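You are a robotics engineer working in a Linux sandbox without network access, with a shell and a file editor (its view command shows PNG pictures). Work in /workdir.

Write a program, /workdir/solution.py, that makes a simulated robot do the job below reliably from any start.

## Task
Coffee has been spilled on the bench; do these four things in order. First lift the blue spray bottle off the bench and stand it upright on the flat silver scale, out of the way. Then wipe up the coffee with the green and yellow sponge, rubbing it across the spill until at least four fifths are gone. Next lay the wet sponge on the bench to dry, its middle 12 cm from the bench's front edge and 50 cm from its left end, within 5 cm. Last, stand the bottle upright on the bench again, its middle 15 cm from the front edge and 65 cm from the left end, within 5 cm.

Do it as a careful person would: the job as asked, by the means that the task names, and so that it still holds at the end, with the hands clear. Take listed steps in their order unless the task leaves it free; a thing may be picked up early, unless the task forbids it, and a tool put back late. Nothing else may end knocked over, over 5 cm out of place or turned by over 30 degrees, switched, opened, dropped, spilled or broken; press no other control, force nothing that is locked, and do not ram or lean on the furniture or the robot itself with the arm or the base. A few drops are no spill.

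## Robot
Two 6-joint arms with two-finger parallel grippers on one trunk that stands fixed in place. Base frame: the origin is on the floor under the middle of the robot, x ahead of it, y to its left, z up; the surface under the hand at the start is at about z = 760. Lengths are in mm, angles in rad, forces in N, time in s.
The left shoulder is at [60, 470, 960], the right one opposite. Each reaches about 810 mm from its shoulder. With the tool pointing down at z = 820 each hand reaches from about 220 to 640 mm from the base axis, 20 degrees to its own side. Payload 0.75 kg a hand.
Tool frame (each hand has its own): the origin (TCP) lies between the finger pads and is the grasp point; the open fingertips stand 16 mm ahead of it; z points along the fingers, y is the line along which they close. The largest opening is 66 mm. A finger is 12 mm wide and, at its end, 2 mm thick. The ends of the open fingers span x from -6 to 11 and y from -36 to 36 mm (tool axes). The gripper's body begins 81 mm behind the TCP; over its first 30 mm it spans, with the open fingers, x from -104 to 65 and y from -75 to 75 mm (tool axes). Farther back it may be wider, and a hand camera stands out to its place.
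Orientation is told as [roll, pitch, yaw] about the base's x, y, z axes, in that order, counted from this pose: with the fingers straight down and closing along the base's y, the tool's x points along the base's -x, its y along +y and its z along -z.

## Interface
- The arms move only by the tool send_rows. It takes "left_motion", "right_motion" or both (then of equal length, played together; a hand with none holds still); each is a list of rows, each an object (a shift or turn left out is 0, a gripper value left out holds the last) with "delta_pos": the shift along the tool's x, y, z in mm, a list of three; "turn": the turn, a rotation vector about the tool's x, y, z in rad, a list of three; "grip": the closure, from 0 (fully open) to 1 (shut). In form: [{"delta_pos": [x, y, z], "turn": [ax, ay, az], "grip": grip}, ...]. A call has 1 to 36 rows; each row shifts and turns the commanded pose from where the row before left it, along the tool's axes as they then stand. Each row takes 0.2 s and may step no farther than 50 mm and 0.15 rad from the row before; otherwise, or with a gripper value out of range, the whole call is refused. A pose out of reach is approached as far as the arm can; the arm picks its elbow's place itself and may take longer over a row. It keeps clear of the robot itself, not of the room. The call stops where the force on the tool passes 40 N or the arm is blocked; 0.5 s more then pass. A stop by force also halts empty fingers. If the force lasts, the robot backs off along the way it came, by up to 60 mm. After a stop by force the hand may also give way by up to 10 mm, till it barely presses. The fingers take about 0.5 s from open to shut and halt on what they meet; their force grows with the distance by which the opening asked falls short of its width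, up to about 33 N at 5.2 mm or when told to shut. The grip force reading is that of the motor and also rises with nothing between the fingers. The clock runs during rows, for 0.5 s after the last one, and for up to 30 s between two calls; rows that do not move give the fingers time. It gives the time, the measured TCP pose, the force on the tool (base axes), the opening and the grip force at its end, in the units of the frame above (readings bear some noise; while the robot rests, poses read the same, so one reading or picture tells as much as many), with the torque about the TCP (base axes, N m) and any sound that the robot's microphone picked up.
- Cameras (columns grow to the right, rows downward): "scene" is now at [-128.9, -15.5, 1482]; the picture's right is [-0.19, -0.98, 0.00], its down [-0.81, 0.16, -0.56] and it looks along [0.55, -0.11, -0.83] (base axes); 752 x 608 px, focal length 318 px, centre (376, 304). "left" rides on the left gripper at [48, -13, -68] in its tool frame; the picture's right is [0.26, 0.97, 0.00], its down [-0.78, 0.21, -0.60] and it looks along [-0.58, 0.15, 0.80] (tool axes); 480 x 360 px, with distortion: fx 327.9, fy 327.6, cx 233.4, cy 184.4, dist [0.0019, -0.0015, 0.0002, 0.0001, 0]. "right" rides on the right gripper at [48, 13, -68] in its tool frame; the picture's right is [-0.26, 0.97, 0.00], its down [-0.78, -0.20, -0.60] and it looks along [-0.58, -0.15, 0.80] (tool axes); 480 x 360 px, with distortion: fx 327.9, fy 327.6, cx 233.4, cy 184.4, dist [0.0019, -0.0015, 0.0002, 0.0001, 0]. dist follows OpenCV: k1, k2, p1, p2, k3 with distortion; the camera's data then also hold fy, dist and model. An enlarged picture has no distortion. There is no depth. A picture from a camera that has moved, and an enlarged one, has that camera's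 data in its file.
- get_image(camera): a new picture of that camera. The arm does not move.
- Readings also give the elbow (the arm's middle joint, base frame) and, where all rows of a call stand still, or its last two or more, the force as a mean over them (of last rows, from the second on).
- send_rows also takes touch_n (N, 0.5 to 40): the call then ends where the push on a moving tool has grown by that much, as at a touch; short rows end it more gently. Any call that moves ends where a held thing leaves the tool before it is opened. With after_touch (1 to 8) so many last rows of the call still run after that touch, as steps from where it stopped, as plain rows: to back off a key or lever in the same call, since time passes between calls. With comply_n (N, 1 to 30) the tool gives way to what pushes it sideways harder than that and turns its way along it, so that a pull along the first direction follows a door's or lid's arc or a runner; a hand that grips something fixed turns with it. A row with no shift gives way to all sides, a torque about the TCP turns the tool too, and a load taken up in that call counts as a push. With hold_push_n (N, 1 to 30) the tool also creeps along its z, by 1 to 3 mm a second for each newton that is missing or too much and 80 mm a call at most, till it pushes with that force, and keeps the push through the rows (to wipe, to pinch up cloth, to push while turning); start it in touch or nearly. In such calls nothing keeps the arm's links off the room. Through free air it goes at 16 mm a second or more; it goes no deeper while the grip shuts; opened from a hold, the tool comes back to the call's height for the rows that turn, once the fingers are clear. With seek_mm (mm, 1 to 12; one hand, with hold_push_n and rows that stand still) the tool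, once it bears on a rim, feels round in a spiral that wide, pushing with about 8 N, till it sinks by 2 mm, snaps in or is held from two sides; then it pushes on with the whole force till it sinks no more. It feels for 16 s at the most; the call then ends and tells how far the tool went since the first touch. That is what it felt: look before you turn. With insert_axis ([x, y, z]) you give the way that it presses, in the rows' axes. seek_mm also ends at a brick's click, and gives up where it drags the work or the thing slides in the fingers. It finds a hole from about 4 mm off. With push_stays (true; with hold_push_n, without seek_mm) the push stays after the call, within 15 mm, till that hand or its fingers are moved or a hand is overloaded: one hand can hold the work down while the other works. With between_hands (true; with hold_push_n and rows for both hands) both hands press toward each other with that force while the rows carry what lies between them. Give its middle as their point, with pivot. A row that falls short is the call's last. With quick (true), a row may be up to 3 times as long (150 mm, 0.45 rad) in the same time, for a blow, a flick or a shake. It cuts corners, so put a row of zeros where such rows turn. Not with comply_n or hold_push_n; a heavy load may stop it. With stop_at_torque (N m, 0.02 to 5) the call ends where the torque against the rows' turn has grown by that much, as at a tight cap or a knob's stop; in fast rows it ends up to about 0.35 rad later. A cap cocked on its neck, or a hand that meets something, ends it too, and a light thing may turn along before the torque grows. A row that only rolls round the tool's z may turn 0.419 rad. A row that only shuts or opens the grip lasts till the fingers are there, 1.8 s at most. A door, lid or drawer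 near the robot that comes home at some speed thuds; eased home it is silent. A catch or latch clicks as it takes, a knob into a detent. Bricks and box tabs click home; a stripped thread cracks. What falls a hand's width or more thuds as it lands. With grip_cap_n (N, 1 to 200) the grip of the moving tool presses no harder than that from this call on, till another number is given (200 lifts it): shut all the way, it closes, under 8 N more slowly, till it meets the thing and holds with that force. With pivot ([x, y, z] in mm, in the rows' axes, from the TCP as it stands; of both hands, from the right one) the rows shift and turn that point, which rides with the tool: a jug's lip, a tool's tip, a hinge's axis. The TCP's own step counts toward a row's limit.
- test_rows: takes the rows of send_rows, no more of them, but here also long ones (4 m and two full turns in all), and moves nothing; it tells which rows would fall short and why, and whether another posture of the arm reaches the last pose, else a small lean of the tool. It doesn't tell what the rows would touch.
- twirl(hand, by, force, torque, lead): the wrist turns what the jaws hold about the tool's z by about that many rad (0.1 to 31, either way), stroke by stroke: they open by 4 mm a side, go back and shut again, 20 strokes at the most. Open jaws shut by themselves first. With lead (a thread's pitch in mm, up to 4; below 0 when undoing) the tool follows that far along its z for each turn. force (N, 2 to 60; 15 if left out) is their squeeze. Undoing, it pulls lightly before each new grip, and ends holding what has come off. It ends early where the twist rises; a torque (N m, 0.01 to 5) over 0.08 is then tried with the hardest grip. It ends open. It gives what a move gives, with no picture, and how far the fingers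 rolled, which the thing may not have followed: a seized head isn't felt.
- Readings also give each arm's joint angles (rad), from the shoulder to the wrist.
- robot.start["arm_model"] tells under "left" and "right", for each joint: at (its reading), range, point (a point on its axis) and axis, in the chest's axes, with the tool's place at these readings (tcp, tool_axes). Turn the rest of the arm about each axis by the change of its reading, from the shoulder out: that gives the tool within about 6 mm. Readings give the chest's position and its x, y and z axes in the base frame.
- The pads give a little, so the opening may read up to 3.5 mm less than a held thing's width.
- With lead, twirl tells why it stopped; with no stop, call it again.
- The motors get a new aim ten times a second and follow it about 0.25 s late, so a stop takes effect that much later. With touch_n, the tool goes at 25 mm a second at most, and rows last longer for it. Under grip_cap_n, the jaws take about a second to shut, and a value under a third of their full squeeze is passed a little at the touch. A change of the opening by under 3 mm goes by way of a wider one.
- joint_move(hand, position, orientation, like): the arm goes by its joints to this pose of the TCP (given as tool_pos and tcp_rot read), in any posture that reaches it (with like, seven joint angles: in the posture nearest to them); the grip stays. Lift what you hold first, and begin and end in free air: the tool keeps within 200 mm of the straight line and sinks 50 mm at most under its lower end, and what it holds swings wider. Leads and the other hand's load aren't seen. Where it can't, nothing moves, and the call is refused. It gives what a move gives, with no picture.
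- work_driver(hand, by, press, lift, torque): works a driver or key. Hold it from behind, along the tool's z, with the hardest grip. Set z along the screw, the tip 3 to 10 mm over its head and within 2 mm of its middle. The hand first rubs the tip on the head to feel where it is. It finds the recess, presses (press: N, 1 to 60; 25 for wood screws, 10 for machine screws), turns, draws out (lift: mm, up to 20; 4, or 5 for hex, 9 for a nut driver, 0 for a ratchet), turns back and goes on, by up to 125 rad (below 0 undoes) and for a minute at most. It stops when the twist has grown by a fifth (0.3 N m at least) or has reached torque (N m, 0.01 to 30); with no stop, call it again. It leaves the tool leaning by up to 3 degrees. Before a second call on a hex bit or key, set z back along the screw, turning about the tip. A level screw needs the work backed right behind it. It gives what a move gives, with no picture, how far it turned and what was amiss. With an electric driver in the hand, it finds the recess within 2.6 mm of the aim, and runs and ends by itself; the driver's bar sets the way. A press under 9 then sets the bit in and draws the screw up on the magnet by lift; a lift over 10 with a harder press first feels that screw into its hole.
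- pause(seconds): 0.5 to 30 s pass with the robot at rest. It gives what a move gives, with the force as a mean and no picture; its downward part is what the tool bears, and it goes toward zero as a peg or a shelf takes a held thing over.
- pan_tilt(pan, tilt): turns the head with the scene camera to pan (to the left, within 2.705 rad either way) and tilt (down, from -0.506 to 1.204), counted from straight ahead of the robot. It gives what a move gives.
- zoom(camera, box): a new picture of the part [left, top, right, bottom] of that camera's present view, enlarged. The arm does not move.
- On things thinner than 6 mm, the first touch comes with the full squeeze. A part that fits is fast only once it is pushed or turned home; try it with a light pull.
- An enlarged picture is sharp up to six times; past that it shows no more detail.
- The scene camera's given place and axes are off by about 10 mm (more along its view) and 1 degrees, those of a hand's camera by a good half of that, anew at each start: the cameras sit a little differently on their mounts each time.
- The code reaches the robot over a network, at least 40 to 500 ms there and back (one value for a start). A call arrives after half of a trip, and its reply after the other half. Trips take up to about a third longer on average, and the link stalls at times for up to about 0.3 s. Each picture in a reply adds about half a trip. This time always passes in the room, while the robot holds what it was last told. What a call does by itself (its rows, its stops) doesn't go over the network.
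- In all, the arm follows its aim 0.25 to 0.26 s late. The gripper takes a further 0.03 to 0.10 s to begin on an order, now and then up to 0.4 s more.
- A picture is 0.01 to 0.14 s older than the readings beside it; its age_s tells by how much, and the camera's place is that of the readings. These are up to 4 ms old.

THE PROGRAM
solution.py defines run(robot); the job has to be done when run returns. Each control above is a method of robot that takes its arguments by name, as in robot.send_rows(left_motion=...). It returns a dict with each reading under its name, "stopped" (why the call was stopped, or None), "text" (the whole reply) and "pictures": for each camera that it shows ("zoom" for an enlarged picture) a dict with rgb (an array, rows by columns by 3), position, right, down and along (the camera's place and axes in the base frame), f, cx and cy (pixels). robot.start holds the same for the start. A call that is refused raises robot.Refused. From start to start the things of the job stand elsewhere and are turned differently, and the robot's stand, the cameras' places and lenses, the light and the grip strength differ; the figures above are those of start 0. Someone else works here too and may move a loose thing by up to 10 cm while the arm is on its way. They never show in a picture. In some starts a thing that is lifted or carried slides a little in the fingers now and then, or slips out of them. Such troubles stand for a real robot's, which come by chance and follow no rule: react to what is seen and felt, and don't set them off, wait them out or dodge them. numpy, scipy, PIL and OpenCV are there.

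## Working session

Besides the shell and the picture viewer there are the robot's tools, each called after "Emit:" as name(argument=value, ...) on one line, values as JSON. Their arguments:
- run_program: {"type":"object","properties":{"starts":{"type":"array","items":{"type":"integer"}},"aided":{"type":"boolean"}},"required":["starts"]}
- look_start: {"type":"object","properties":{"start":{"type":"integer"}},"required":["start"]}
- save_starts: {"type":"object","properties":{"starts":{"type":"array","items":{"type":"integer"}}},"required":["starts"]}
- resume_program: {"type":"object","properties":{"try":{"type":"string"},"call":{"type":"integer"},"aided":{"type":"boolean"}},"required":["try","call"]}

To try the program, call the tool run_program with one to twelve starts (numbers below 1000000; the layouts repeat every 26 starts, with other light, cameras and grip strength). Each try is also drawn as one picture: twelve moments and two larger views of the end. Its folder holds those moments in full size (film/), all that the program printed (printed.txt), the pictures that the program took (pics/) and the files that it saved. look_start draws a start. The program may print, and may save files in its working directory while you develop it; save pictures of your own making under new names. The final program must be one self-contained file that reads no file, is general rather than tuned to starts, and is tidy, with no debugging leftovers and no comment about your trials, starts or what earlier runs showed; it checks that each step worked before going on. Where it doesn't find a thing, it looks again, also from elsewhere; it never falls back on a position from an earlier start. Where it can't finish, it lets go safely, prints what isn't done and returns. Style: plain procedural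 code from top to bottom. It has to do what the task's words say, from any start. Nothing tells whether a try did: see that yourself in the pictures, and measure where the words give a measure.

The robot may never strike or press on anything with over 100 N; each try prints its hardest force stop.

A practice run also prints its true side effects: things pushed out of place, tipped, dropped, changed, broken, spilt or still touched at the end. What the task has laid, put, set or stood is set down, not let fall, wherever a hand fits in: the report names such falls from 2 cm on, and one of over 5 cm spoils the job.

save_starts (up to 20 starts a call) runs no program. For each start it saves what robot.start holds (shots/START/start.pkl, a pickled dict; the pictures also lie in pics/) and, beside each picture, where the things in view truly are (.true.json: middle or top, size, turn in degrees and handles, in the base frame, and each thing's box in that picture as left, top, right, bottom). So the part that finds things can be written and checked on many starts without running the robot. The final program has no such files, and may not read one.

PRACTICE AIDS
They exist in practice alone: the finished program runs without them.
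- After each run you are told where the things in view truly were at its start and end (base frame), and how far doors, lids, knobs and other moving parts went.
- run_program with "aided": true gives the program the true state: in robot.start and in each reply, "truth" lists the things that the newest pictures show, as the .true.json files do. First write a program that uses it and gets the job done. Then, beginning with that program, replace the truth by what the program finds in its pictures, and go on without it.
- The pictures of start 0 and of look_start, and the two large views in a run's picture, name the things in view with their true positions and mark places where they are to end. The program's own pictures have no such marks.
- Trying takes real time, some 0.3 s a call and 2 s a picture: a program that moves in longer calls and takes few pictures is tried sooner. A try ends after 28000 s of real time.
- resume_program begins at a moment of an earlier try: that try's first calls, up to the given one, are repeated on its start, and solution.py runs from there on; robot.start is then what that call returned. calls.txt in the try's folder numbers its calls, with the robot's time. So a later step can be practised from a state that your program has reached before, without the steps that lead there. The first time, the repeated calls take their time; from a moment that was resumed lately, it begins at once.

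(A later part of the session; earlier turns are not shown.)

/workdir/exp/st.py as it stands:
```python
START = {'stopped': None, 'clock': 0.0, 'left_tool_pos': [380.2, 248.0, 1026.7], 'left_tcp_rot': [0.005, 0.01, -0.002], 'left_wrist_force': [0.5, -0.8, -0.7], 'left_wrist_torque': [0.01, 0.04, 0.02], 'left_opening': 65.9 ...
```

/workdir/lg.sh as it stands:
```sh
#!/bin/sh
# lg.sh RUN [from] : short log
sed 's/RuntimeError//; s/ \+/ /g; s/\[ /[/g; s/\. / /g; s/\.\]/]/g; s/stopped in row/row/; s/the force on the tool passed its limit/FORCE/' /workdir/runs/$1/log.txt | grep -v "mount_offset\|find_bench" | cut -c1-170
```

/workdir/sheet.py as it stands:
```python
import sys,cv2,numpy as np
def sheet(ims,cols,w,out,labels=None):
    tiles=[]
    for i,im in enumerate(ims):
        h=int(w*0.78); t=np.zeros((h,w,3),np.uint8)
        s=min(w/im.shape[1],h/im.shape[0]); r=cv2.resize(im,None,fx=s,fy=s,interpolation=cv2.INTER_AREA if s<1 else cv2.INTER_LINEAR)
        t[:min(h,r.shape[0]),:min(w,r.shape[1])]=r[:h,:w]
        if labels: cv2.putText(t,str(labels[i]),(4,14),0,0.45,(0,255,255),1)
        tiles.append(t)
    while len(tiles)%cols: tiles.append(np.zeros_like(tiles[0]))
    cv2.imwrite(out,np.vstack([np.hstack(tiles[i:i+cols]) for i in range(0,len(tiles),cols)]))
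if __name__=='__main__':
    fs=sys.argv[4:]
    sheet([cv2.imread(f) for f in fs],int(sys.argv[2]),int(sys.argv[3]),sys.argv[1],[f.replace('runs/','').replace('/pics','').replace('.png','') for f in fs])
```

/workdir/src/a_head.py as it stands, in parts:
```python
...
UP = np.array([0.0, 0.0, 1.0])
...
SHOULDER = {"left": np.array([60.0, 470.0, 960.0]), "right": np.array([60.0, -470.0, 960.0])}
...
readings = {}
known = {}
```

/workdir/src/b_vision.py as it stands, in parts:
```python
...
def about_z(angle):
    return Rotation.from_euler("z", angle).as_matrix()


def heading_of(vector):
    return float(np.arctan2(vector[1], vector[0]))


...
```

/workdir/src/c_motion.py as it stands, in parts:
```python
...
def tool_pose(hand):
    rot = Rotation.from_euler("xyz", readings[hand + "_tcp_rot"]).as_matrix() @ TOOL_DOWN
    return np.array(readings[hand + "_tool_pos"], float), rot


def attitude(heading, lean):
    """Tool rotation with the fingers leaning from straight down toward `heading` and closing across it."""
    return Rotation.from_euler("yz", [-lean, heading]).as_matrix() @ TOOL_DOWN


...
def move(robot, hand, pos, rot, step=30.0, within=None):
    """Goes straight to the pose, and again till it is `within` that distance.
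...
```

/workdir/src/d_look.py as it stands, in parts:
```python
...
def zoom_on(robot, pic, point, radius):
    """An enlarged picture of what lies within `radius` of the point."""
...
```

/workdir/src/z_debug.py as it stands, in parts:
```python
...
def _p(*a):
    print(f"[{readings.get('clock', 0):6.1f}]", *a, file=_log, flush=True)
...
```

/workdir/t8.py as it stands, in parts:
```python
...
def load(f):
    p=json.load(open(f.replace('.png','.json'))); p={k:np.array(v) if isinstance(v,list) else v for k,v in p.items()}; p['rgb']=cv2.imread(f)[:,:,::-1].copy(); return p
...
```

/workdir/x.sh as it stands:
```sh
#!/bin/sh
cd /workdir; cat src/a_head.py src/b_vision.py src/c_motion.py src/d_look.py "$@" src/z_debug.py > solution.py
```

```bash
cd /workdir; ./lg.sh 012_start18 | head -40; cat exp/e4.py; ls runs/012_start18 runs/012_start18/pics runs/011_start18 runs/011_start18/pics; cat runs/011_start18/calls.txt | head -40 | cut -c1-160
```

```text
[36.4] SNAP grip [493.1 64.2 1005.1] {'name': 'glass cleaner bottle', 'centre': [487.0, 69.0, 873.0], 'size': [99.0, 52.0, 225.0], 'yaw': -97.0, 'tilt': 0, 'foot_top_z': 
[37.6] move r at [493.3 64.1 1007.8] err [0.2 -0.1 -7.3] rot 0.7 F [1 2 -17] op 23.8
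[37.6] SNAP 10 [493.3 64.1 1007.8] {'name': 'glass cleaner bottle', 'centre': [487.0, 68.0, 875.0], 'size': [99.0, 52.0, 225.0], 'yaw': -97.0, 'tilt': 0, 'foot_top_z': [7
[38.9] move r at [493.8 64.4 1014.2] err [0.7 0.2 -10.9] rot 0.7 F [7 6 -18] op 23.8
[38.9] SNAP 20 [493.8 64.4 1014.2] {'name': 'glass cleaner bottle', 'centre': [487.0, 69.0, 882.0], 'size': [99.0, 52.0, 225.0], 'yaw': -97.0, 'tilt': 1, 'foot_top_z': [7
[40.6] move r at [495.4 65.9 1033.1] err [2.3 1.7 -14 ] rot 1.5 F [17 14 -21] op 23.8
[40.6] SNAP 42 [495.4 65.9 1033.1] {'name': 'glass cleaner bottle', 'centre': [488.0, 70.0, 900.0], 'size': [99.0, 52.0, 225.0], 'yaw': -98.0, 'tilt': 1, 'foot_top_z': [7
[41.6] move RAISED ('the right arm was stopped: row 2 (right hand): FORCE at 40 N (the readings are from after the stop); the commanded pose is now the measured one') 
import pickle
def snap(robot, pic, tag):
    z = zoom_on(robot, pic, tool_pose("right")[0] - 80 * UP, 170)
    cv2.imwrite(f"snap_{len(known.setdefault('snaps', [])):02d}_{tag}.jpg", z["rgb"][:, :, ::-1]); known['snaps'].append(0)
    _p("SNAP", tag, tool_pose("right")[0], _truth.get("glass cleaner bottle"))
def run(robot):
    readings.update(START)
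    known["arms"] = START["arm_model"]
    readings.update(robot.pause(seconds=0.5))
    pic = robot.get_image(camera="scene")["pictures"]["scene"]
    snap(robot, pic, "grip")
    hand = "right"
    held, tool = tool_pose(hand)
    for dz in (10, 20, 42):
        move(robot, hand, held + dz * UP, tool, 10.0); snap(robot, pic, dz)
    for k in (0.1, 0.25):
        move(robot, hand, held + (-60 * k, -216 * k, 42), tool, 20.0); snap(robot, pic, k)
runs/011_start18:
calls.txt
film
film.png
fit_00.jpg
fit_01.jpg
fit_02.jpg
log.txt
pics
printed.txt
solution.py

runs/011_start18/pics:
000_left.json
000_left.png
000_right.json
000_right.png
000_scene.json
000_scene.png
007_scene.json
007_scene.png
008_scene.json
008_scene.png
009_scene.json
009_scene.png
010_zoom.json
010_zoom.png
013_right.json
013_right.png
015_right.json
015_right.png
022_right.json
022_right.png
024_right.json
024_right.png
028_scene.json
028_scene.png

runs/012_start18:
calls.txt
film
film.png
log.txt
pics
printed.txt
snap_00_grip.jpg
snap_01_10.jpg
snap_02_20.jpg
snap_03_42.jpg
solution.py

runs/012_start18/pics:
029_scene.json
029_scene.png
030_zoom.json
030_zoom.png
032_zoom.json
032_zoom.png
034_zoom.json
034_zoom.png
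036_zoom.json
036_zoom.png
1 1.0 s send_rows
2 3.8 s send_rows
3 5.0 s send_rows
4 10.2 s send_rows
5 11.4 s pan_tilt
6 11.5 s get_image
7 12.8 s get_image
8 13.6 s get_image
9 13.8 s zoom
10 20.1 s send_rows
11 20.2 s get_image
12 25.1 s send_rows
13 25.2 s get_image
14 28.3 s send_rows
15 29.3 s send_rows
16 30.2 s send_rows
17 31.2 s send_rows
18 31.3 s get_image
19 33.3 s send_rows
20 33.4 s get_image
21 35.4 s send_rows
22 39.4 s send_rows
23 39.4 s get_image
24 40.8 s send_rows
25 41.8 s send_rows
26 42.8 s send_rows
27 43.8 s send_rows
28 44.7 s send_rows
29 45.7 s send_rows
30 46.7 s send_rows
31 47.7 s send_rows
32 48.6 s send_rows
33 49.6 s send_rows
```

```bash
cd /workdir; ./lg.sh 011_start18 | head -40; python3 -c "
import json
print(json.load(open('shots/18/pics/000_scene.true.json')))" 2>/dev/null | cut -c1-2500; ls shots/18 shots/18/pics
```

```text
[1.0] move l at [379.8 248.7 1046.4] err [-0.4 0.7 -3.6] rot 0.5 F [-1 -1 -9] op 65.9
[3.8] move l at [308.8 449.3 1071.8] err [-1.2 -0.7 1.8] rot 0.8 F [13 -2 6] op 65.9
[5.0] move r at [344.1 -60.4 1044.1] err [0.7 0.2 -5.9] rot 0.8 F [-6 -9 -10] op 65.9
[10.2] move r at [307.9 -501.7 1068.9] err [-2.1 -1.7 -1.1] rot 1.4 F [-1 2 -7] op 65.9
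[11.4] find_scale -> ([408.2 -144.9 778 ], <yaw 0.9 z [0 0]>) 
[11.4] find_bottle -> ([485.9 72.2 760 ], <yaw 83.3 z [0 0]>) fit0 q [87 76] err [-7.1 4.7 0.5]
[11.4] plan_grip -> (right, 0.00, 1.18, 1.51) 
[20.1] move r at [360.8 -7 1014.5] err [2.3 -0.1 -7.5] rot 1.4 F [-12 -22 -9] op 65.9
[20.1] measure -> ([492.7 66.1 756.6], <yaw 81.3 z [1.5 -2.4]>) in tool [-128.7 -6 92.9] fit1 q [82.8 75.7] err [-0.1 -1.5 -2.6]
[25.1] move r at [480.3 -20.9 999.5] err [0.1 1.7 -8.7] rot 1.0 F [-16 -10 1] op 65.9
[25.1] measure -> ([512.6 97 755.8], <yaw 81.3 z [1.5 -2.4]>) in tool [-11.4 -15.4 125.9] fit2 q [93.7 0 ] err [19.9 29.4 -3.4]
[31.2] move r at [492.7 66.6 965 ] err [-0.1 -0.5 0.4] rot 0.3 F [20 18 -5] op 65.9
[33.3] set_grip -> 23.80 [493.1 65.6 965.7] 32.8
[35.4] move r at [493.3 64.5 1004.8] err [0.2 -1.1 -2.9] rot 0.4 F [-2 -1 -11] op 23.4
[39.4] move r at [431.3 -149.7 1007.6] err [-2.1 1.5 -0.1] rot 0.3 F [18 10 -9] op 23.8
[40.8] move r at [430.3 -152.9 997.2] err [-3.1 -1.7 6.5] rot 0.6 F [-0 2 1] op 23.8
[41.8] move r at [429.4 -153.6 990.2] err [-0.9 -0.7 -2 ] rot 0.5 F [2 2 4] op 23.8
[42.8] move r at [430.9 -154.7 989.7] err [0.6 -1.8 4.5] rot 0.8 F [2 -1 9] op 23.8
[43.8] move r at [432 -154.4 985.3] err [1.7 -1.5 0.6] rot 0.5 F [-12 -6 5] op 23.8
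[44.7] move r at [431.1 -153.5 980.2] err [0.8 -0.6 -0.1] rot 0.6 F [4 -1 6] op 23.8
[45.7] move r at [429.9 -153 972.4] err [-0.4 -0.1 -2.8] rot 0.3 F [-2 -2 6] op 23.8
[46.7] move r at [430.4 -152 965.6] err [0.1 0.9 -1.8] rot 0.1 F [3 -2 7] op 23.8
[47.7] move r at [429.4 -152.4 958.8] err [-0.9 0.5 -1.8] rot 0.4 F [4 0 8] op 23.8
[48.6] move r at [430 -153.4 950.9] err [-0.3 -0.5 -2.9] rot 0.6 F [4 -0 7] op 23.8
[49.6] move r at [430.2 -152.8 943.6] err [-0.1 0.1 -2.3] rot 0.2 F [3 -1 6] op 23.8
[49.6] lower_till_borne RAISED ('nothing was felt under the hand') 
{'time_s': 0.0, 'things': [{'name': 'glass cleaner bottle', 'centre': [494.0, 76.0, 872.0], 'size': [99.0, 52.0, 225.0], 'yaw': -96.0, 'tilt': 0, 'foot_top_z': [760.0, 985.0], 'box': [261, 224, 319, 297]}, {'name': 'flat digital scale pan', 'top': [428.0, -150.0, 778.0], 'size': [146.0, 140.0], 'yaw': -90.0}, {'name': 'bench sponge', 'centre': [505.0, 197.0, 776.0], 'corners': [[538.0, 154.0, 763.0], [532.0, 244.0, 763.0], [472.0, 239.0, 763.0], [478.0, 150.0, 777.0]], 'top_z': 792.0, 'box': [235, 275, 275, 306]}, {'name': 'bench front', 'top': [460.0, -300.0, 760.0], 'size': [1000.0, 200.0], 'yaw': -90.0}, {'name': 'glass cleaner bottle trigger', 'centre': [497.0, 107.0, 940.0], 'handles': [[498.0, 114.0, 935.0]], 'moves': 'turns', 'axis': [-1.0, 0.1, 0.0], 'pivot': [496.0, 103.0, 963.0], 'now': -0.0, 'shut_open': [0.0, 20.0], 'box': [271, 238, 277, 252]}, {'name': 'flat digital scale', 'centre': [410.0, -150.0, 769.0], 'size': [170.0, 220.0, 18.0], 'yaw': -90.0, 'tilt': 0, 'foot_top_z': [760.0, 778.0], 'box': [352, 264, 430, 338]}, {'name': 'flat digital scale tare button', 'centre': [324.0, -205.0, 779.0], 'handles': [[324.0, -205.0, 781.0]], 'moves': 'slides', 'axis': [0.0, 0.0, -1.0], 'now': -0.0, 'shut_open':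 [0.0, 2.0], 'box': [414, 317, 421, 324]}, {'name': 'black hex nut', 'centre': [570.0, -33.0, 767.0], 'size': [15.0, 13.0, 6.0], 'yaw': -70.0, 'tilt': 0, 'foot_top_z': [764.0, 770.0]}, {'name': 'undersize washer', 'centre': [569.0, -72.0, 765.0], 'size': [16.0, 16.0, 2.0], 'yaw': -90.0, 'tilt': 0, 'foot_top_z': [764.0, 766.0]}, {'name': 'thin hex bolt', 'centre': [566.0, 8.0, 768.0], 'size': [12.0, 10.0, 20.0], 'yaw': -12.0, 'tilt': 98, 'foot_top_z': [762.0, 774.0]}, {'name': 'blue goods tray', 'centre': [590.0, -30.0, 771.0], 'size': [140.0, 90.0, 22.0], 'yaw': -90.0, 'tilt': 0, 'foot_top_z': [760.0, 782.0], 'box': [310, 241, 362, 273]}, {'name': 'pen', 'centre': [575.0, 150.0, 765.0], 'size': [142.0, 12.0, 10.0], 'yaw': -94.0, 'tilt': 0, 'foot_top_z': [760.0, 770.0], 'box': [248, 268, 284, 275]}, {'name': 'large washer', 'centre': [610.0, -70.0, 765.0], 'size': [24.0, 24.0, 2.0], 'yaw': -90.0, 'tilt': 0, 'foot_top_z': [764.0, 766.0]}, {'name': 'ink pad', 'centre': [578.0, 360.0, 767.0], 'size': [110.0, 70.0, 14.0], 'yaw': -90.0, 'tilt': 0, 'foot_top_z': [760.0, 774.0], 'box': [174, 268, 219, 295]}, {'name': 'long hex bolt', 'centre': [610.0, 10.0, 769.0], 'size': [15.0, 13.0, 25.0], 'yaw': 10.0, 'tilt': 98, 'foot_top_z': [761.0, 778.0]}, {'name
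shots/18:
pics
start.pkl

shots/18/pics:
000_left.json
000_left.png
000_left.true.json
000_right.json
000_right.png
000_right.true.json
000_scene.json
000_scene.png
000_scene.true.json
```

```bash
cd /workdir; python3 sheet.py /tmp/s.png 3 500 runs/011_start18/pics/022_right.png runs/011_start18/pics/024_right.png runs/011_start18/pics/028_scene.png runs/012_start18/snap_00_grip.jpg runs/012_start18/snap_03_42.jpg runs/011_start18/fit_01.jpg
```

```text
(no output)
```

View /tmp/s.png

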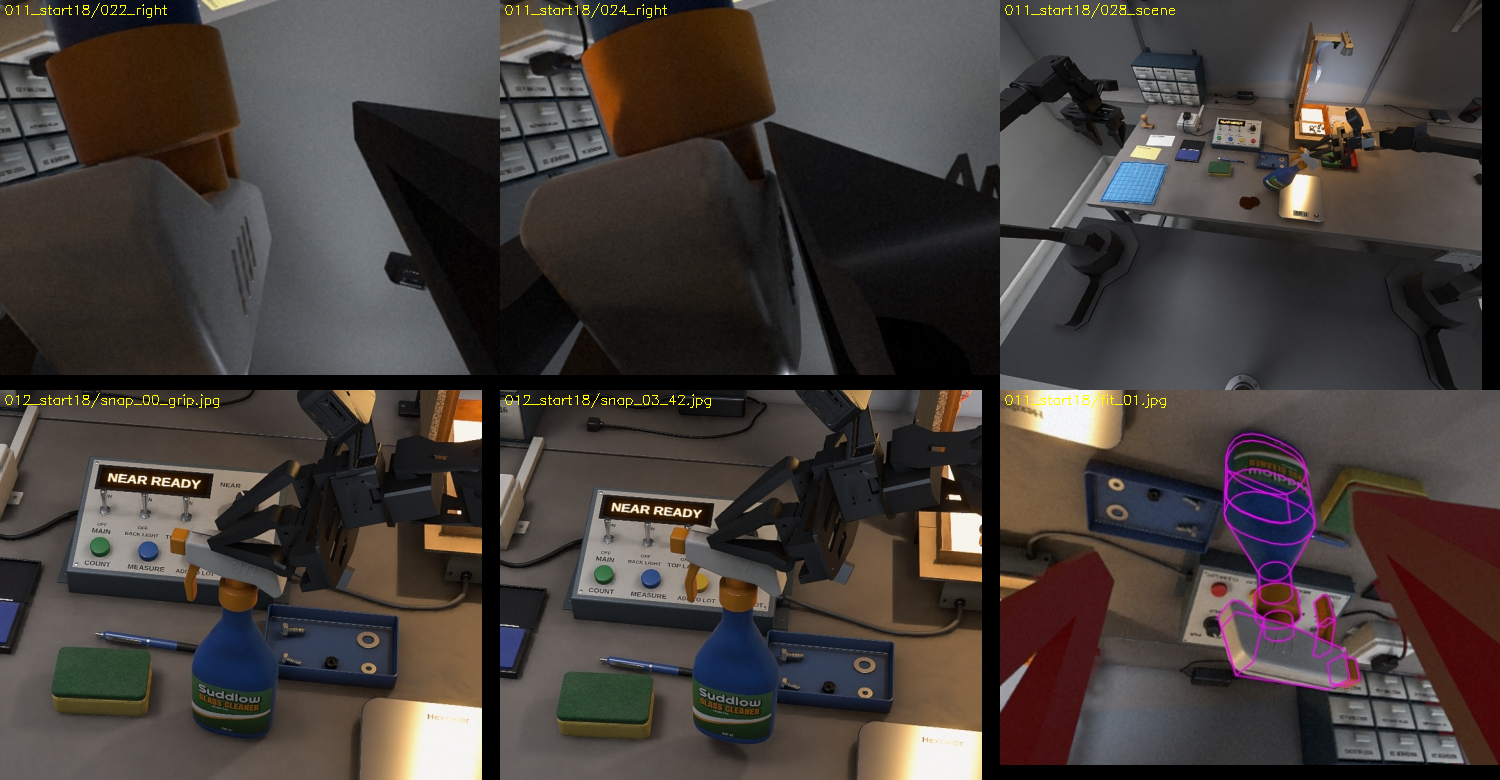

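```bash
cd /workdir; cat t12.py; cat t8.py | head -30
```

```text
import json,time
exec(''.join(open(f'src/{n}.py').read() for n in('a_head','b_vision','c_motion','d_look','e_task')))
np.set_printoptions(precision=1,suppress=True,linewidth=170)
for n in range(26):
    th={t['name']:t for t in json.load(open(f'shots/{n}/pics/000_scene.true.json'))['things']}
    b=th['glass cleaner bottle']; sp=th['bench sponge']; off=np.array(th['flat digital scale']['centre'])-(360,-300,769)
    c=np.array(sp['corners'])[:,:2]; d=max([c[(i+1)%4]-c[i] for i in range(4)],key=lambda v:v@v)
    R=about_z(np.radians(b['yaw']+180)); P=np.r_[b['centre'][:2],760]-8.5*R[:,0]; t=time.time()
    f=lambda r:f'{r[0][0]} flip{int(r[1]>1)} lean{np.degrees(r[2]):3.0f} fin{np.degrees(r[3]):4.0f}'
    L=np.radians(np.arange(0,76,7.5))
    r=plan_grip(P,R,BOTTLE_GRIP,L,[off+(378,-300,778)],42); R2=about_z(r[3]-r[1])
    r2=plan_grip(off+(378,-300,778),R2,BOTTLE_GRIP,L,[off+(370,-100,760)],24)
    m=off+(310,-100,760)
    r3=plan_grip(np.r_[sp['centre'][:2],760],about_z(heading_of(d)),SPONGE_GRIP,np.radians(np.arange(0,41,4)),[m,m+(45,0,0),m-(45,0,0),off+(340,50,760)],20)
    print(n,off[:2],f(r),'|',f(r2),'|',f(r3),f'{time.time()-t:.1f}s')
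import pickle,json,sys,time,glob
exec(open('src/a_head.py').read()+open('src/b_vision.py').read())
np.set_printoptions(precision=1,suppress=True,linewidth=170)
def load(f):
    p=json.load(open(f.replace('.png','.json'))); p={k:np.array(v) if isinstance(v,list) else v for k,v in p.items()}; p['rgb']=cv2.imread(f)[:,:,::-1].copy(); return p
if __name__=='__main__':
  for f in('runs/004_start0/pics/002_zoom.png',sorted(glob.glob('runs/007_start0/pics/*zoom.png'))[-1]):
    p=load(f)
    pts=grid((250,420),(110,280),.25,790)
    g=np.uint8(sample(p,colour_maps(p)['green'],pts)>.5)
    c=max(cv2.findContours(g,cv2.RETR_EXTERNAL,cv2.CHAIN_APPROX_SIMPLE)[0],key=cv2.contourArea)
    print(np.array(cv2.minAreaRect(c)[1])*.25)
    pos,rot=fit_standing(p,SPONGE,np.array([335,187,760.]))
    def model(v): return dict(SPONGE,parts=[((0,1),rounded_block(v[:2],v[2],v[7],v[3])),((1,0),rounded_block(v[4:6],v[2],v[3],v[6]))])
    w=cut_window(p,SPONGE,pos,rot,250)
    def cost(x): return ((draw(p,model(np.r_[x[:6],31.5,x[6]]),pos+[x[7],x[8],0],about_z(x[9]/50)@rot,w)-w['seen'])**2).sum()
    x=np.array([46,31,8,25,46,31,1,0,0,0.])
    for i in range(2): x=minimize(cost,x,method='Powell',options=dict(xtol=.02,ftol=1e-3)).x
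    print(x)
  for s in range(3):
    print([t for t in json.load(open(f'shots/{s}/pics/000_scene.true.json'))['things'] if 'sponge' in t['name']])
```

```bash
cd /workdir; cat > t14.py <<'E'
import json,time
exec(''.join(open(f'src/{n}.py').read() for n in('a_head','b_vision','c_motion','d_look','e_task')))
np.set_printoptions(precision=0,suppress=True,linewidth=170)
def layout(n):
    th={t['name']:t for t in json.load(open(f'shots/{n}/pics/000_scene.true.json'))['things']}
    b=th['glass cleaner bottle']; sp=th['bench sponge']; off=np.array(th['flat digital scale']['centre'])-(360,-300,769)
    c=np.array(sp['corners'])[:,:2]; d=max([c[(i+1)%4]-c[i] for i in range(4)],key=lambda v:v@v)
    R=about_z(np.radians(b['yaw']+180)); P=np.r_[b['centre'][:2],760]-8.5*R[:,0]
    return off,(P,R),(np.r_[sp['centre'][:2],760],about_z(heading_of(d))),th
if __name__=='__main__':
  for n in range(26):
    off,(P,R),(S,Q),th=layout(n)
    print(n,off[:2],'bottle',(P-off)[:2],round(np.degrees(heading_of(R[:,0]))),'sponge',(S-off)[:2],round(np.degrees(heading_of(Q[:,0]))%180))
  off,_,_,th=layout(0)
  for k,t in th.items():
    if 'size' in t and len(t['size'])==3 and t['size'][2]>21: print(k,np.array(t['centre'])-off,t['size'],t['yaw'])
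E
python3 t14.py
```

```text
0 [0. 0.] bottle [438. -94.] -104 sponge [333. 193.] 143
1 [0. 0.] bottle [426. -89.] 115 sponge [394. 132.] 53
2 [  0. 200.] bottle [443. -91.] 109 sponge [348.  29.] 179
3 [  0. 100.] bottle [404. -90.] 97 sponge [374. 119.] 147
4 [  0. 100.] bottle [ 416. -117.] 10 sponge [409. 188.] 23
5 [  0. 100.] bottle [ 425. -108.] 124 sponge [384. 171.] 63
6 [0. 0.] bottle [ 419. -107.] 112 sponge [373. 217.] 46
7 [0. 0.] bottle [ 437. -121.] -171 sponge [369.  91.] 31
8 [0. 0.] bottle [ 421. -143.] 115 sponge [340. 191.] 91
9 [  0. 100.] bottle [ 433. -138.] 176 sponge [422. -12.] 130
10 [ 50. 150.] bottle [ 437. -136.] 174 sponge [443.  54.] 37
11 [  0. 100.] bottle [ 428. -119.] 108 sponge [410. 118.] 12
12 [0. 0.] bottle [ 408. -118.] -87 sponge [398.  77.] 22
13 [  0. 150.] bottle [ 437. -122.] 112 sponge [363.  56.] 44
14 [ 0. 50.] bottle [ 412. -140.] 89 sponge [353.  49.] 11
15 [ 50. 150.] bottle [ 431. -117.] -100 sponge [435.  63.] 135
16 [  0. 100.] bottle [ 434. -146.] 92 sponge [337.  87.] 73
17 [0. 0.] bottle [ 405. -126.] 97 sponge [317. 144.] 5
18 [ 50. 150.] bottle [443. -82.] 84 sponge [455.  47.] 94
19 [ 50. 150.] bottle [ 435. -145.] -156 sponge [328.  52.] 40
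20 [  0. 100.] bottle [ 413. -118.] -97 sponge [403.  32.] 27
21 [  0. 100.] bottle [412. -86.] -104 sponge [403.  88.] 16
22 [ 0. 50.] bottle [ 423. -138.] 114 sponge [374.  91.] 100
23 [  0. 100.] bottle [ 435. -114.] 122 sponge [383. 190.] 109
24 [  0. 100.] bottle [ 411. -113.] 91 sponge [322.  87.] 56
25 [  0. 150.] bottle [ 444. -112.] -97 sponge [349.  16.] 17
glass cleaner bottle [ 436. -102.  872.] [99.0, 52.0, 225.0] 76.0
blue goods tray [ 540. -180.  771.] [140.0, 90.0, 22.0] -90.0
long hex bolt [ 560. -140.  769.] [15.0, 13.0, 25.0] 10.0
```

```bash
cd /workdir; cat > t15.py <<'E'
exec(open('t14.py').read().split("if __name__")[0])
def wd(hand,pos,rot):
    w=pos-200*rot[:,2]-SHOULDER[hand]; d=np.linalg.norm(w); l=np.linalg.norm(w[:2])
    if d>598: return 999,0
    s=np.arcsin(w[2]/d)-np.arccos((d**2+300**2-306**2)/(2*d*300))
    return d,np.degrees(np.arccos(np.r_[w[:2]/l*np.cos(s),np.sin(s)]@rot[:,2]))
for n in range(26):
    off,(P,R),(S,Q),th=layout(n); out=f'{n:2d} '
    for (p,r,z,leans) in ((P,R,250,(30,60,85)),(S,Q,40,(0,15,30,45))):
      for lean in leans:
        best=min((wd(h,p+z*UP,attitude(heading_of(r[:,0])+f,np.radians(lean))),h[0],int(f>0)) for h in SHOULDER for f in (0,np.pi))
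        out+=f' {best[1]}{best[2]}:{best[0][0]:3.0f}/{best[0][1]:2.0f}'
      out+='  |'
    print(out)
E
python3 t15.py
```

```text
 0  r1:503/59 r1:423/39 r1:383/55  | l1:391/45 l1:339/24 l1:291/ 6 l1:251/27  |
 1  r0:548/84 r0:515/81 l1:476/28  | l0:477/56 l0:472/56 l0:472/60 l0:477/68  |
 2  l1:493/57 l1:410/35 l1:368/53  | l0:378/44 l1:339/30 l1:305/26 l1:281/37  |
 3  l1:539/63 l1:458/38 l1:419/51  | l0:404/47 l0:352/25 l0:303/ 4 l0:262/25  |
 4  r0:553/70 r0:485/52 r0:452/62  | l0:396/46 l1:365/35 l1:339/34 l1:324/43  |
 5  l1:549/59 l1:454/ 8 l1:408/34  | l1:382/44 l0:381/46 l0:385/53 l0:394/64  |
 6  r0:529/80 r0:493/78 r0:474/87  | l0:404/47 l1:403/48 l1:406/55 l1:415/65  |
 7  r1:489/59 r1:411/42 r1:372/59  | l0:491/58 l1:485/57 l1:485/61 l1:489/69  |
 8  r0:518/82 r0:490/84 r0:473/93  | l0:397/46 l1:361/33 l1:331/29 l1:310/39  |
 9  r1:564/78 r1:510/65 r1:484/72  | l0:528/65 l1:476/40 l1:427/16 l1:386/ 9  |
10  l1:597/81 l1:528/52 l1:496/58  | l0:510/61 l1:493/55 l1:481/54 l1:475/59  |
11  l1:564/64 l1:476/25 l1:434/40  | l0:433/50 l1:400/38 l1:372/34 l1:353/41  |
12  r1:488/66 r1:427/58 r1:395/71  | l0:520/63 l1:505/58 l1:496/58 l1:493/62  |
13  l1:536/59 l1:446/24 l1:403/42  | l0:404/47 l1:402/48 l1:406/55 l1:415/65  |
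14  r0:501/64 r0:432/52 r0:398/65  | l1:474/56 l1:452/48 l1:436/47 l1:427/52  |
15  l0:597/87 r1:535/41 r1:499/45  | l0:498/60 l1:448/37 l1:400/16 l1:361/17  |
16  r0:545/70 r0:479/54 r0:447/64  | l0:398/46 l0:376/39 l0:360/41 l0:353/49  |
17  r0:487/68 r0:431/63 r0:403/76  | l0:417/48 l0:391/39 l0:370/39 l0:359/47  |
18  l1:582/82 l1:528/65 l1:502/71  | l0:524/64 l1:495/52 l1:472/46 l1:456/48  |
19  r1:592/73 r1:508/33 r1:468/42  | l0:418/48 l1:412/48 l1:411/53 l1:416/62  |
20  r1:539/64 r1:460/39 r1:421/52  | l0:483/57 l1:469/52 l1:459/53 l1:456/60  |
21  r1:554/63 r1:468/29 r1:426/43  | l0:446/52 l1:418/42 l1:397/40 l1:383/46  |
22  r0:546/82 r0:511/79 l1:475/28  | l0:457/53 l1:414/36 l1:376/26 l1:347/31  |
23  l1:559/61 l1:465/11 l1:420/33  | l0:372/43 l1:335/30 l1:303/27 l1:282/39  |
24  r0:549/68 r0:478/48 r0:443/59  | l0:388/45 l0:379/44 l0:376/49 l0:380/59  |
25  l0:563/76 l0:504/60 l0:475/68  | l0:421/49 l1:401/42 l1:386/43 l1:380/51  |
```

```bash
cd /workdir; cat > exp/e5.py <<'E'
def snap(robot, pic, tag):
    robot.get_image(camera="right")
    z = zoom_on(robot, pic, tool_pose("right")[0] - 80 * UP, 170)
    t = _truth.get("glass cleaner bottle")
    _p("SNAP", tag, tool_pose("right")[0], t["centre"], t["tilt"], t["foot_top_z"])
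def run(robot):
    readings.update(START)
    known["arms"] = START["arm_model"]
    readings.update(robot.pause(seconds=0.5))
    pic = robot.get_image(camera="scene")["pictures"]["scene"]
    snap(robot, pic, "grip")
    hand = "right"
    held, tool = tool_pose(hand)
    for dz in (15, 30, 45, 60):
        move(robot, hand, held + dz * UP, tool, 10.0); snap(robot, pic, dz)
E
./x.sh exp/st.py exp/e5.py
```

```text
(no output)
```

Emit:
resume_program(try="011_start18", call=19, aided=true)

```text
start 18: the program ran to its end; ended at 40 s after 16 calls; force stops 0; side effects: spray is still touched; sponge was laid on the spill, not wiped over it; picture: runs/013_start18/film.png
truly, at the start (base frame, mm): glass cleaner bottle middle [494.0, 76.0, 872.0], turned -96.0 degrees; flat digital scale pan top [428.0, -150.0, 778.0], turned -90.0 degrees; bench sponge middle [505.0, 197.0, 776.0]; bench front top [460.0, -300.0, 760.0], turned -90.0 degrees; glass cleaner bottle trigger middle [497.0, 107.0, 940.0], turned to -0.0 degrees (shut 0.0, open 20.0); flat digital scale middle [410.0, -150.0, 769.0], turned -90.0 degrees; flat digital scale tare button middle [324.0, -205.0, 779.0], slid to -0.0 (shut 0.0, open 2.0); black hex nut middle [570.0, -33.0, 767.0], turned -70.0 degrees; undersize washer middle [569.0, -72.0, 765.0], turned -90.0 degrees; thin hex bolt middle [566.0, 8.0, 768.0], turned -12.0 degrees; blue goods tray middle [590.0, -30.0, 771.0], turned -90.0 degrees; pen middle [575.0, 150.0, 765.0], turned -94.0 degrees; large washer middle [610.0, -70.0, 765.0], turned -90.0 degrees; ink pad middle [578.0, 360.0, 767.0], turned -90.0 degrees; long hex bolt middle [610.0, 10.0, 769.0], turned 10.0 degrees; count key middle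 [675.0, 231.0, 804.0], slid to -0.0 (shut 0.0, open 4.0)
truly, at the end (base frame, mm): glass cleaner bottle middle [487.0, 73.0, 889.0], turned -97.0 degrees; flat digital scale pan top [428.0, -150.0, 778.0], turned -90.0 degrees; bench sponge middle [505.0, 197.0, 776.0]; bench front top [460.0, -300.0, 760.0], turned -90.0 degrees; glass cleaner bottle trigger middle [491.0, 105.0, 956.0], turned to -0.0 degrees (shut 0.0, open 20.0); thin hex bolt middle [566.0, 8.0, 768.0], turned -12.0 degrees; pen middle [575.0, 150.0, 765.0], turned -94.0 degrees; long hex bolt middle [610.0, 10.0, 769.0], turned 10.0 degrees; black hex nut middle [570.0, -33.0, 767.0], turned -70.0 degrees; add to lot key middle [675.0, 123.0, 804.0], slid to -0.0 (shut 0.0, open 4.0); blue goods tray middle [590.0, -30.0, 771.0], turned -90.0 degrees; undersize washer middle [569.0, -72.0, 765.0], turned -90.0 degrees; measure key middle [675.0, 177.0, 804.0], slid to -0.0 (shut 0.0, open 4.0); top lamp switch middle [725.0, 142.0, 832.0], turned to 22.0 degrees (shut -22.0, open 22.0); large washer middle [610.0, -70.0, 765.0], turned -90.0 degrees; field knob middle [739.0, 78.0, 828.0], turned to -35.0 degrees (shut -35.0, open 35.0)
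truly, parts that move: glass cleaner bottle trigger turns from 0 (shut) to 20 (open) degrees: -0 at the start, -0 to -0 on the way, -0 at the end; flat digital scale tare button slides from 0 (shut) to 2 (open) mm: -0 at the start, -0 to -0 on the way, -0 at the end; count key slides from 0 (shut) to 4 (open) mm: -0 at the start, -0 to -0 on the way, -0 at the end; clear lot key slides from 0 (shut) to 4 (open) mm: -0 at the start, -0 to -0 on the way, -0 at the end; add to lot key slides from 0 (shut) to 4 (open) mm: -0 at the start, -0 to -0 on the way, -0 at the end; measure key slides from 0 (shut) to 4 (open) mm: -0 at the start, -0 to -0 on the way, -0 at the end; top lamp switch turns from -22 (shut) to 22 (open) degrees: 22 at the start, 22 to 22 on the way, 22 at the end; field knob turns from -35 (shut) to 35 (open) degrees: -35 at the start, -35 to -35 on the way, -35 at the end
```

```bash
cd /workdir; ./lg.sh 013_start18; python3 sheet.py /tmp/s.png 5 300 runs/013_start18/pics/0[3-9]*_right.png runs/013_start18/pics/0[3-9]*_zoom.png
```

```text
[34.4] SNAP grip [493.2 65.5 965.8] [489.0, 76.0, 873.0] 2 [760.0, 986.0]
[35.9] move r at [492.8 64.2 965.9] err [-0.4 -1.3 -14.9] rot 1.5 F [1 2 -10] op 23.8
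[35.9] SNAP 15 [492.8 64.2 965.9] [488.0, 73.0, 873.0] 2 [759.0, 987.0]
[37.6] move r at [493.7 63.6 1007 ] err [0.5 -1.9 11.2] rot 0.9 F [-1 -0 -5] op 23.4
[37.6] SNAP 30 [493.7 63.6 1007 ] [489.0, 73.0, 875.0] 1 [762.0, 987.0]
[38.8] move r at [493.1 64.3 1009.8] err [-0.1 -1.2 -1 ] rot 0.3 F [-10 -9 -11] op 23.8
[38.8] SNAP 45 [493.1 64.3 1009.8] [488.0, 72.0, 878.0] 1 [764.0, 991.0]
[40.1] move r at [492.9 66 1021.4] err [-0.3 0.5 -4.4] rot 0.6 F [4 4 -16] op 23.8
[40.1] SNAP 60 [492.9 66 1021.4] [487.0, 73.0, 889.0] 1 [776.0, 1002.0]
```

View /tmp/s.png

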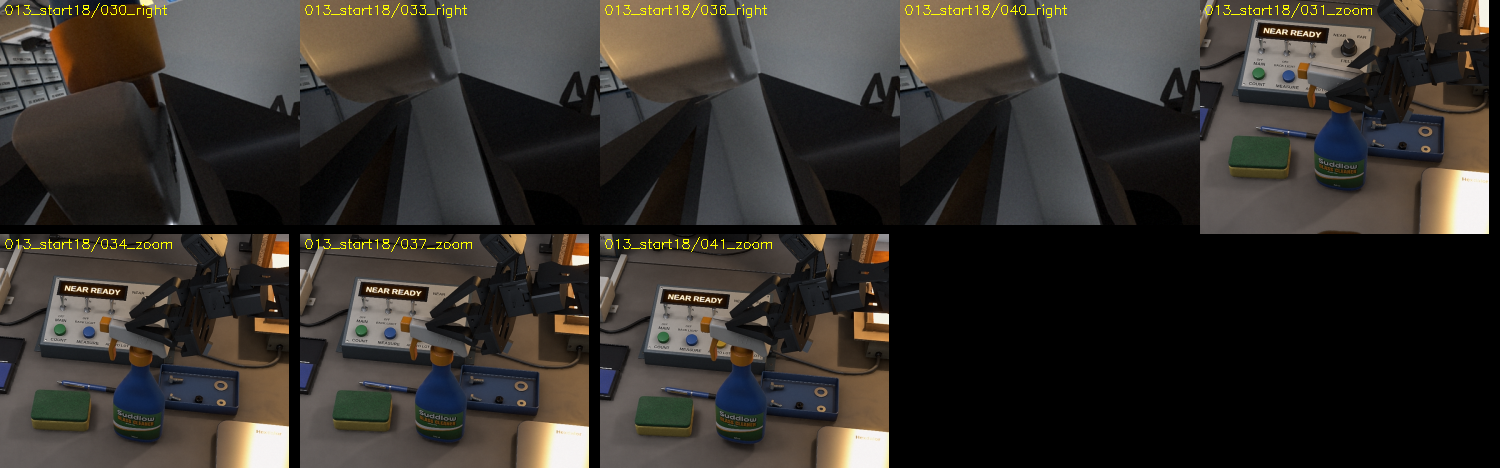

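```bash
cd /workdir; ls runs/013_start18/pics | grep png | tr '\n' ' '; for s in 0 2 5 7 10; do echo "== $s"; ./lg.sh 011_start$s | awk '/plan_grip/{n++} n==1' | grep -v "^$" | cut -c1-130 | head -22; done
```

```text
026_scene.png 027_right.png 028_zoom.png 030_right.png 031_zoom.png 033_right.png 034_zoom.png 036_right.png 037_zoom.png 040_right.png 041_zoom.png == 0
[9.7] plan_grip -> (right, 3.14, 0.26, 1.27) 
[17.8] move r at [300.8 -165 1020.7] err [0.3 -0.3 -1.3] rot 1.0 F [-6 -10 -3] op 65.9
[17.8] measure -> ([465.4 -97.4 757.3], <yaw -102.8 z [3.6 1.2]>) in tool [-151.8 -4.8 108 ] fit1 q [90.9 83.2] err [27.5 -3.6 -1.
[22.2] move r at [467.7 -111.4 1036.7] err [2.3 2.3 -3.5] rot 0.3 F [-21 -16 -10] op 65.9
[22.2] measure -> ([471.3 -101.5 757.6], <yaw -102.8 z [3.6 1.2]>) in tool [5.7 -5.7 71.4] fit2 q [87.6 0 ] err [33.4 -7.8 -1.6]
[25.3] move RAISED ('the right arm was stopped: row 8 (right hand): FORCE at 40 N (the readings are from after the stop); the comm
== 2
[11.4] plan_grip -> (left, 3.14, 0.65, -1.08) 
[20.8] move l at [288 172.2 1018.3] err [-0.4 1.1 -3.7] rot 1.2 F [-7 12 -4] op 66.0
[20.8] measure -> ([448.2 110.7 756.4], <yaw 105.3 z [1 -2.8]>) in tool [-146.6 10.4 103.6] fit1 q [77.8 76 ] err [5.9 1.9 -2.7]
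[25.6] move l at [436.1 155 1038.9] err [0.3 -1.8 -3.4] rot 0.6 F [-14 8 -6] op 66.0
[25.6] measure RAISED ('the thing is not where the hand expected it') fit2 q [0 0] 
[33.2] move l at [447.6 111.6 964.1] err [-0.3 -0.1 -0.3] rot 0.2 F [13 -9 -2] op 66.0
[36.0] set_grip -> 24.20 [446.5 111.9 964.8] 33.3
[40.3] move l at [447 113.1 1006.7] err [0.5 1.2 -0.1] rot 0.3 F [4 -0 -12] op 24.0
[44.5] move l at [383.3 -87.8 1014.5] err [0.9 0.7 7.7] rot 1.1 F [-14 25 -11] op 24.0
[47.0] move l at [381.8 -91.5 995 ] err [-0.6 -3 5.2] rot 0.7 F [4 -6 2] op 24.0
[48.3] move l at [382.1 -91.7 989.7] err [0.3 -0.2 -0.3] rot 0.2 F [3 -4 2] op 24.0
[49.6] move l at [382.4 -92.3 985.3] err [0.6 -0.8 0.6] rot 0.3 F [2 -4 2] op 24.0
[51.1] move l at [381 -94.3 981.5] err [-0.8 -2.8 1.2] rot 0.7 F [12 -21 8] op 24.0
[52.5] move l at [381 -94.6 981.5] err [-0.8 -3.1 5 ] rot 0.8 F [4 -9 2] op 23.8
[53.9] move l at [380.4 -93.8 981.5] err [-1.4 -2.3 5 ] rot 0.7 F [11 -23 8] op 23.8
[53.9] lower_till_borne 
[56.2] set_grip -> 66.00 [379.9 -92.9 981.4] 0.2
[58.1] move l at [367.4 -61.4 1031.3] err [2.7 3 -7.3] rot 1.0 F [11 -19 3] op 66.0
[59.5] move l at [367.2 -58.6 1045.1] err [-0.2 2.8 -4.9] rot 0.8 F [-10 15 -9] op 66.0
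[65.7] move l at [311.6 453.6 1072.5] err [1.6 3.6 2.5] rot 1.7 F [-3 -1 -9] op 66.0
[65.7] find_bottle -> ([360.3 -97 778 ], <yaw 121.2 z [0 0]>) fit3 q [81.8 74.1] err [-17.1 5.2 0.5]
[65.7] coffee_near -> <(3174, 3) mean [296.6 101.4 760 ]> 
== 5
[10.1] plan_grip -> (right, 0.00, 1.31, 1.99) 
[18.2] move r at [342.8 -127.4 1017.4] err [2.4 -0.3 -4.6] rot 1.2 F [-7 -10 -4] op 66.1
[18.2] measure -> ([432.8 -7.8 759.5], <yaw 118.9 z [1.5 -0.4]>) in tool [-128.3 7.8 91.5] fit1 q [84.1 69.2] err [8.7 0.6 0.1]
[24.5] move r at [480.9 -86 995.9] err [1.9 4.4 -5.3] rot 0.6 F [-22 -8 0] op 66.1
[24.5] measure RAISED ('the thing is not where the hand expected it') fit2 q [0 0] 
[31.2] move r at [432.9 -5.9 967.8] err [0.6 1 0.3] rot 0.4 F [-0 1 -8] op 66.1
[33.5] set_grip -> 24.50 [433 -6 970.8] 31.9
[37.0] move r at [433.8 -6.3 1012.7] err [0.8 -0.3 -0.1] rot 0.5 F [3 2 -13] op 24.1
[40.8] move r at [383.8 -197.3 1019.3] err [-2.7 0.4 6.5] rot 1.8 F [16 5 -10] op 24.1
[42.6] move r at [383.2 -199 1004.9] err [-3.3 -1.3 9.1] rot 1.1 F [2 0 1] op 24.1
[43.7] move r at [381.4 -199.6 996.4] err [-1.8 -0.6 -3.5] rot 0.6 F [1 -0 -0] op 24.1
[44.9] move r at [382.7 -199.3 988 ] err [-0.5 -0.3 -3.4] rot 0.6 F [-3 -0 -2] op 24.1
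[46.1] move r at [383.9 -198.4 987.3] err [0.7 0.6 4.3] rot 0.9 F [2 0 7] op 23.8
[47.2] move r at [382.9 -197.8 987.5] err [-0.3 1.2 5.2] rot 1.2 F [-1 1 10] op 23.8
[47.2] lower_till_borne 
[49.3] set_grip -> 65.80 [382.9 -197.7 987.6] 0.0
[51.1] move r at [410.9 -264.7 1011.1] err [-0.7 -1.2 -4.4] rot 1.1 F [-14 2 1] op 65.8
[52.2] move r at [411.9 -264.9 1044.8] err [1 -0.2 -5.2] rot 0.5 F [-0 1 -8] op 65.8
[60.1] move r at [309 -499.8 1071.2] err [-1 0.2 1.2] rot 0.7 F [-6 0 -6] op 65.8
[60.1] find_bottle -> ([392 -198.4 778 ], <yaw 117.0 z [0 0]>) fit3 q [90.5 61.3] err [11.1 -5.8 0.5]
[60.1] coffee_near -> <(3559, 3) mean [318.8 -4.1 760 ]> 
[60.1] find_spill -> <(3559, 3) mean [318.8 -4.1 760 ]> 
== 7
[12.2] plan_grip -> (right, 3.14, 0.13, 0.25) 
[20.7] move r at [337.3 -239.9 1020.6] err [-3 -0.7 -1.4] rot 0.8 F [-9 -7 -4] op 66.0
[20.7] measure -> ([448.2 -110.4 756.3], <yaw -173.2 z [0.7 1.6]>) in tool [-145.5 -13.2 104.4] fit1 q [93.6 76.2] err [10.8 10.6 
[25.1] move r at [441.8 -109.6 1034.3] err [1.7 0.2 -0.4] rot 0.3 F [-19 -20 -11] op 66.0
[25.1] measure RAISED ('the thing is not where the hand expected it') fit2 q [0 0] 
[32.2] move r at [447.7 -108.4 963.1] err [0.5 2.1 -1.2] rot 0.5 F [14 14 0] op 66.0
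[34.6] set_grip -> 24.00 [448.3 -109.3 963.7] 27.8
[37.2] move r at [447.5 -108.9 1007.5] err [-0.8 0.4 1.8] rot 0.4 F [-21 -21 -15] op 23.9
[40.8] move r at [392.6 -281.4 1003.1] err [0.7 1.9 -2.6] rot 0.8 F [16 10 -1] op 23.9
[42.7] move r at [391.4 -283.8 989.9] err [-0.5 -0.5 1.2] rot 0.8 F [14 8 -2] op 23.9
[43.9] move r at [390.9 -284.9 983.5] err [-0.5 -1.1 -1.4] rot 0.4 F [6 5 2] op 23.9
[45.1] move r at [393.1 -285.3 981.1] err [1.7 -1.5 2.6] rot 1.2 F [12 7 13] op 23.9
[46.4] move r at [392.5 -285.6 981.4] err [1.1 -1.8 5.3] rot 0.9 F [-8 -7 2] op 23.9
[47.6] move r at [393 -285.2 981.3] err [1.6 -1.4 4.9] rot 0.7 F [-8 -8 6] op 23.9
[47.6] lower_till_borne 
[49.9] set_grip -> 66.00 [393 -285.1 981.3] 0.2
[51.7] move r at [382.4 -281.7 1034.1] err [-4.4 4.1 -9 ] rot 2.0 F [2 -1 -9] op 66.0
[52.9] move r at [382.3 -281.4 1050.2] err [-0.1 0.3 0.2] rot 0.2 F [-0 1 -8] op 66.0
[56.2] move r at [307.7 -499.1 1069.9] err [-2.3 0.9 -0.1] rot 1.1 F [13 -1 4] op 66.0
[56.2] find_bottle -> ([375.5 -283.2 778 ], <yaw -165.9 z [0 0]>) fit3 q [85.3 70.4] err [-7.8 8.8 0.5]
[56.2] coffee_near -> <(3337, 3) mean [307.3 -98.5 760 ]> 
[56.2] find_spill -> <(3337, 3) mean [307.3 -98.5 760 ]> 
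== 10
[11.2] plan_grip -> (left, 3.14, 1.05, -1.02) 
[19.8] move l at [409.9 150.9 1018.7] err [-0.1 0.4 -3.3] rot 0.7 F [-11 11 -4] op 66.0
[19.8] measure -> ([498.5 6.9 755.7], <yaw 177.9 z [3.5 -2.8]>) in tool [-144.7 -8.3 102.9] fit1 q [84.9 91.8] err [11.1 -7.8 -3.3
[24.9] move l at [419.4 5.6 1019.8] err [0.1 -2.1 -5.9] rot 0.8 F [-6 19 -3] op 66.0
[24.9] measure -> ([504.9 33.5 754.8], <yaw 177.9 z [3.5 -2.8]>) in tool [2.3 28.4 102.6] fit2 q [83 0] err [17.4 18.8 -4.2]
[31.6] move RAISED ('the left arm was stopped: row 2 (left hand): FORCE at 40 N (the readings are from after the stop); the comman
```

```bash
cd /workdir; for s in 2 5 7; do ls runs/011_start$s/pics | grep png | tr '\n' ' '; echo; done | cut -c1-600
```

```text
000_left.png 000_right.png 000_scene.png 006_scene.png 007_scene.png 008_scene.png 009_zoom.png 012_left.png 014_left.png 021_left.png 023_left.png 029_scene.png 043_scene.png 044_zoom.png 045_scene.png 046_zoom.png 047_scene.png 048_zoom.png 052_left.png 054_left.png 057_left.png 059_left.png 062_left.png 064_scene.png 073_zoom.png 075_zoom.png 076_left.png 080_zoom.png 089_scene.png 090_zoom.png 091_scene.png 092_zoom.png 095_left.png 097_left.png 103_left.png 105_left.png 
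000_left.png 000_right.png 000_scene.png 006_scene.png 007_scene.png 008_scene.png 009_zoom.png 012_right.png 015_right.png 021_right.png 023_right.png 028_scene.png 041_scene.png 042_zoom.png 043_scene.png 044_zoom.png 045_scene.png 046_zoom.png 050_left.png 053_left.png 055_left.png 057_left.png 060_left.png 062_left.png 064_left.png 067_scene.png 076_zoom.png 078_zoom.png 079_left.png 083_zoom.png 092_scene.png 093_zoom.png 094_zoom.png 095_zoom.png 097_scene.png 098_zoom.png 099_zoom.png 100_zoom.png 102_scene.png 103_zoom.png 104_zoom.png 105_zoom.png 106_zoom.png 
000_left.png 000_right.png 000_scene.png 008_scene.png 009_scene.png 010_scene.png 011_zoom.png 014_right.png 016_right.png 022_right.png 025_right.png 029_scene.png 041_scene.png 042_zoom.png 043_scene.png 044_zoom.png 045_scene.png 046_zoom.png 050_right.png 053_right.png 055_right.png 057_right.png 
```

```bash
cd /workdir; python3 - <<'E'
import cv2
for s,n in ((2,'029'),(5,'028'),(7,'029')):
    im=cv2.imread(f'runs/011_start{s}/pics/{n}_scene.png'); cv2.imwrite(f'/tmp/c{s}.png',im[130:400,220:580])
E
python3 sheet.py /tmp/s.png 3 440 /tmp/c2.png /tmp/c5.png /tmp/c7.png runs/011_start2/pics/023_left.png runs/011_start5/pics/023_right.png runs/011_start7/pics/025_right.png
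```

```text
(no output)
```

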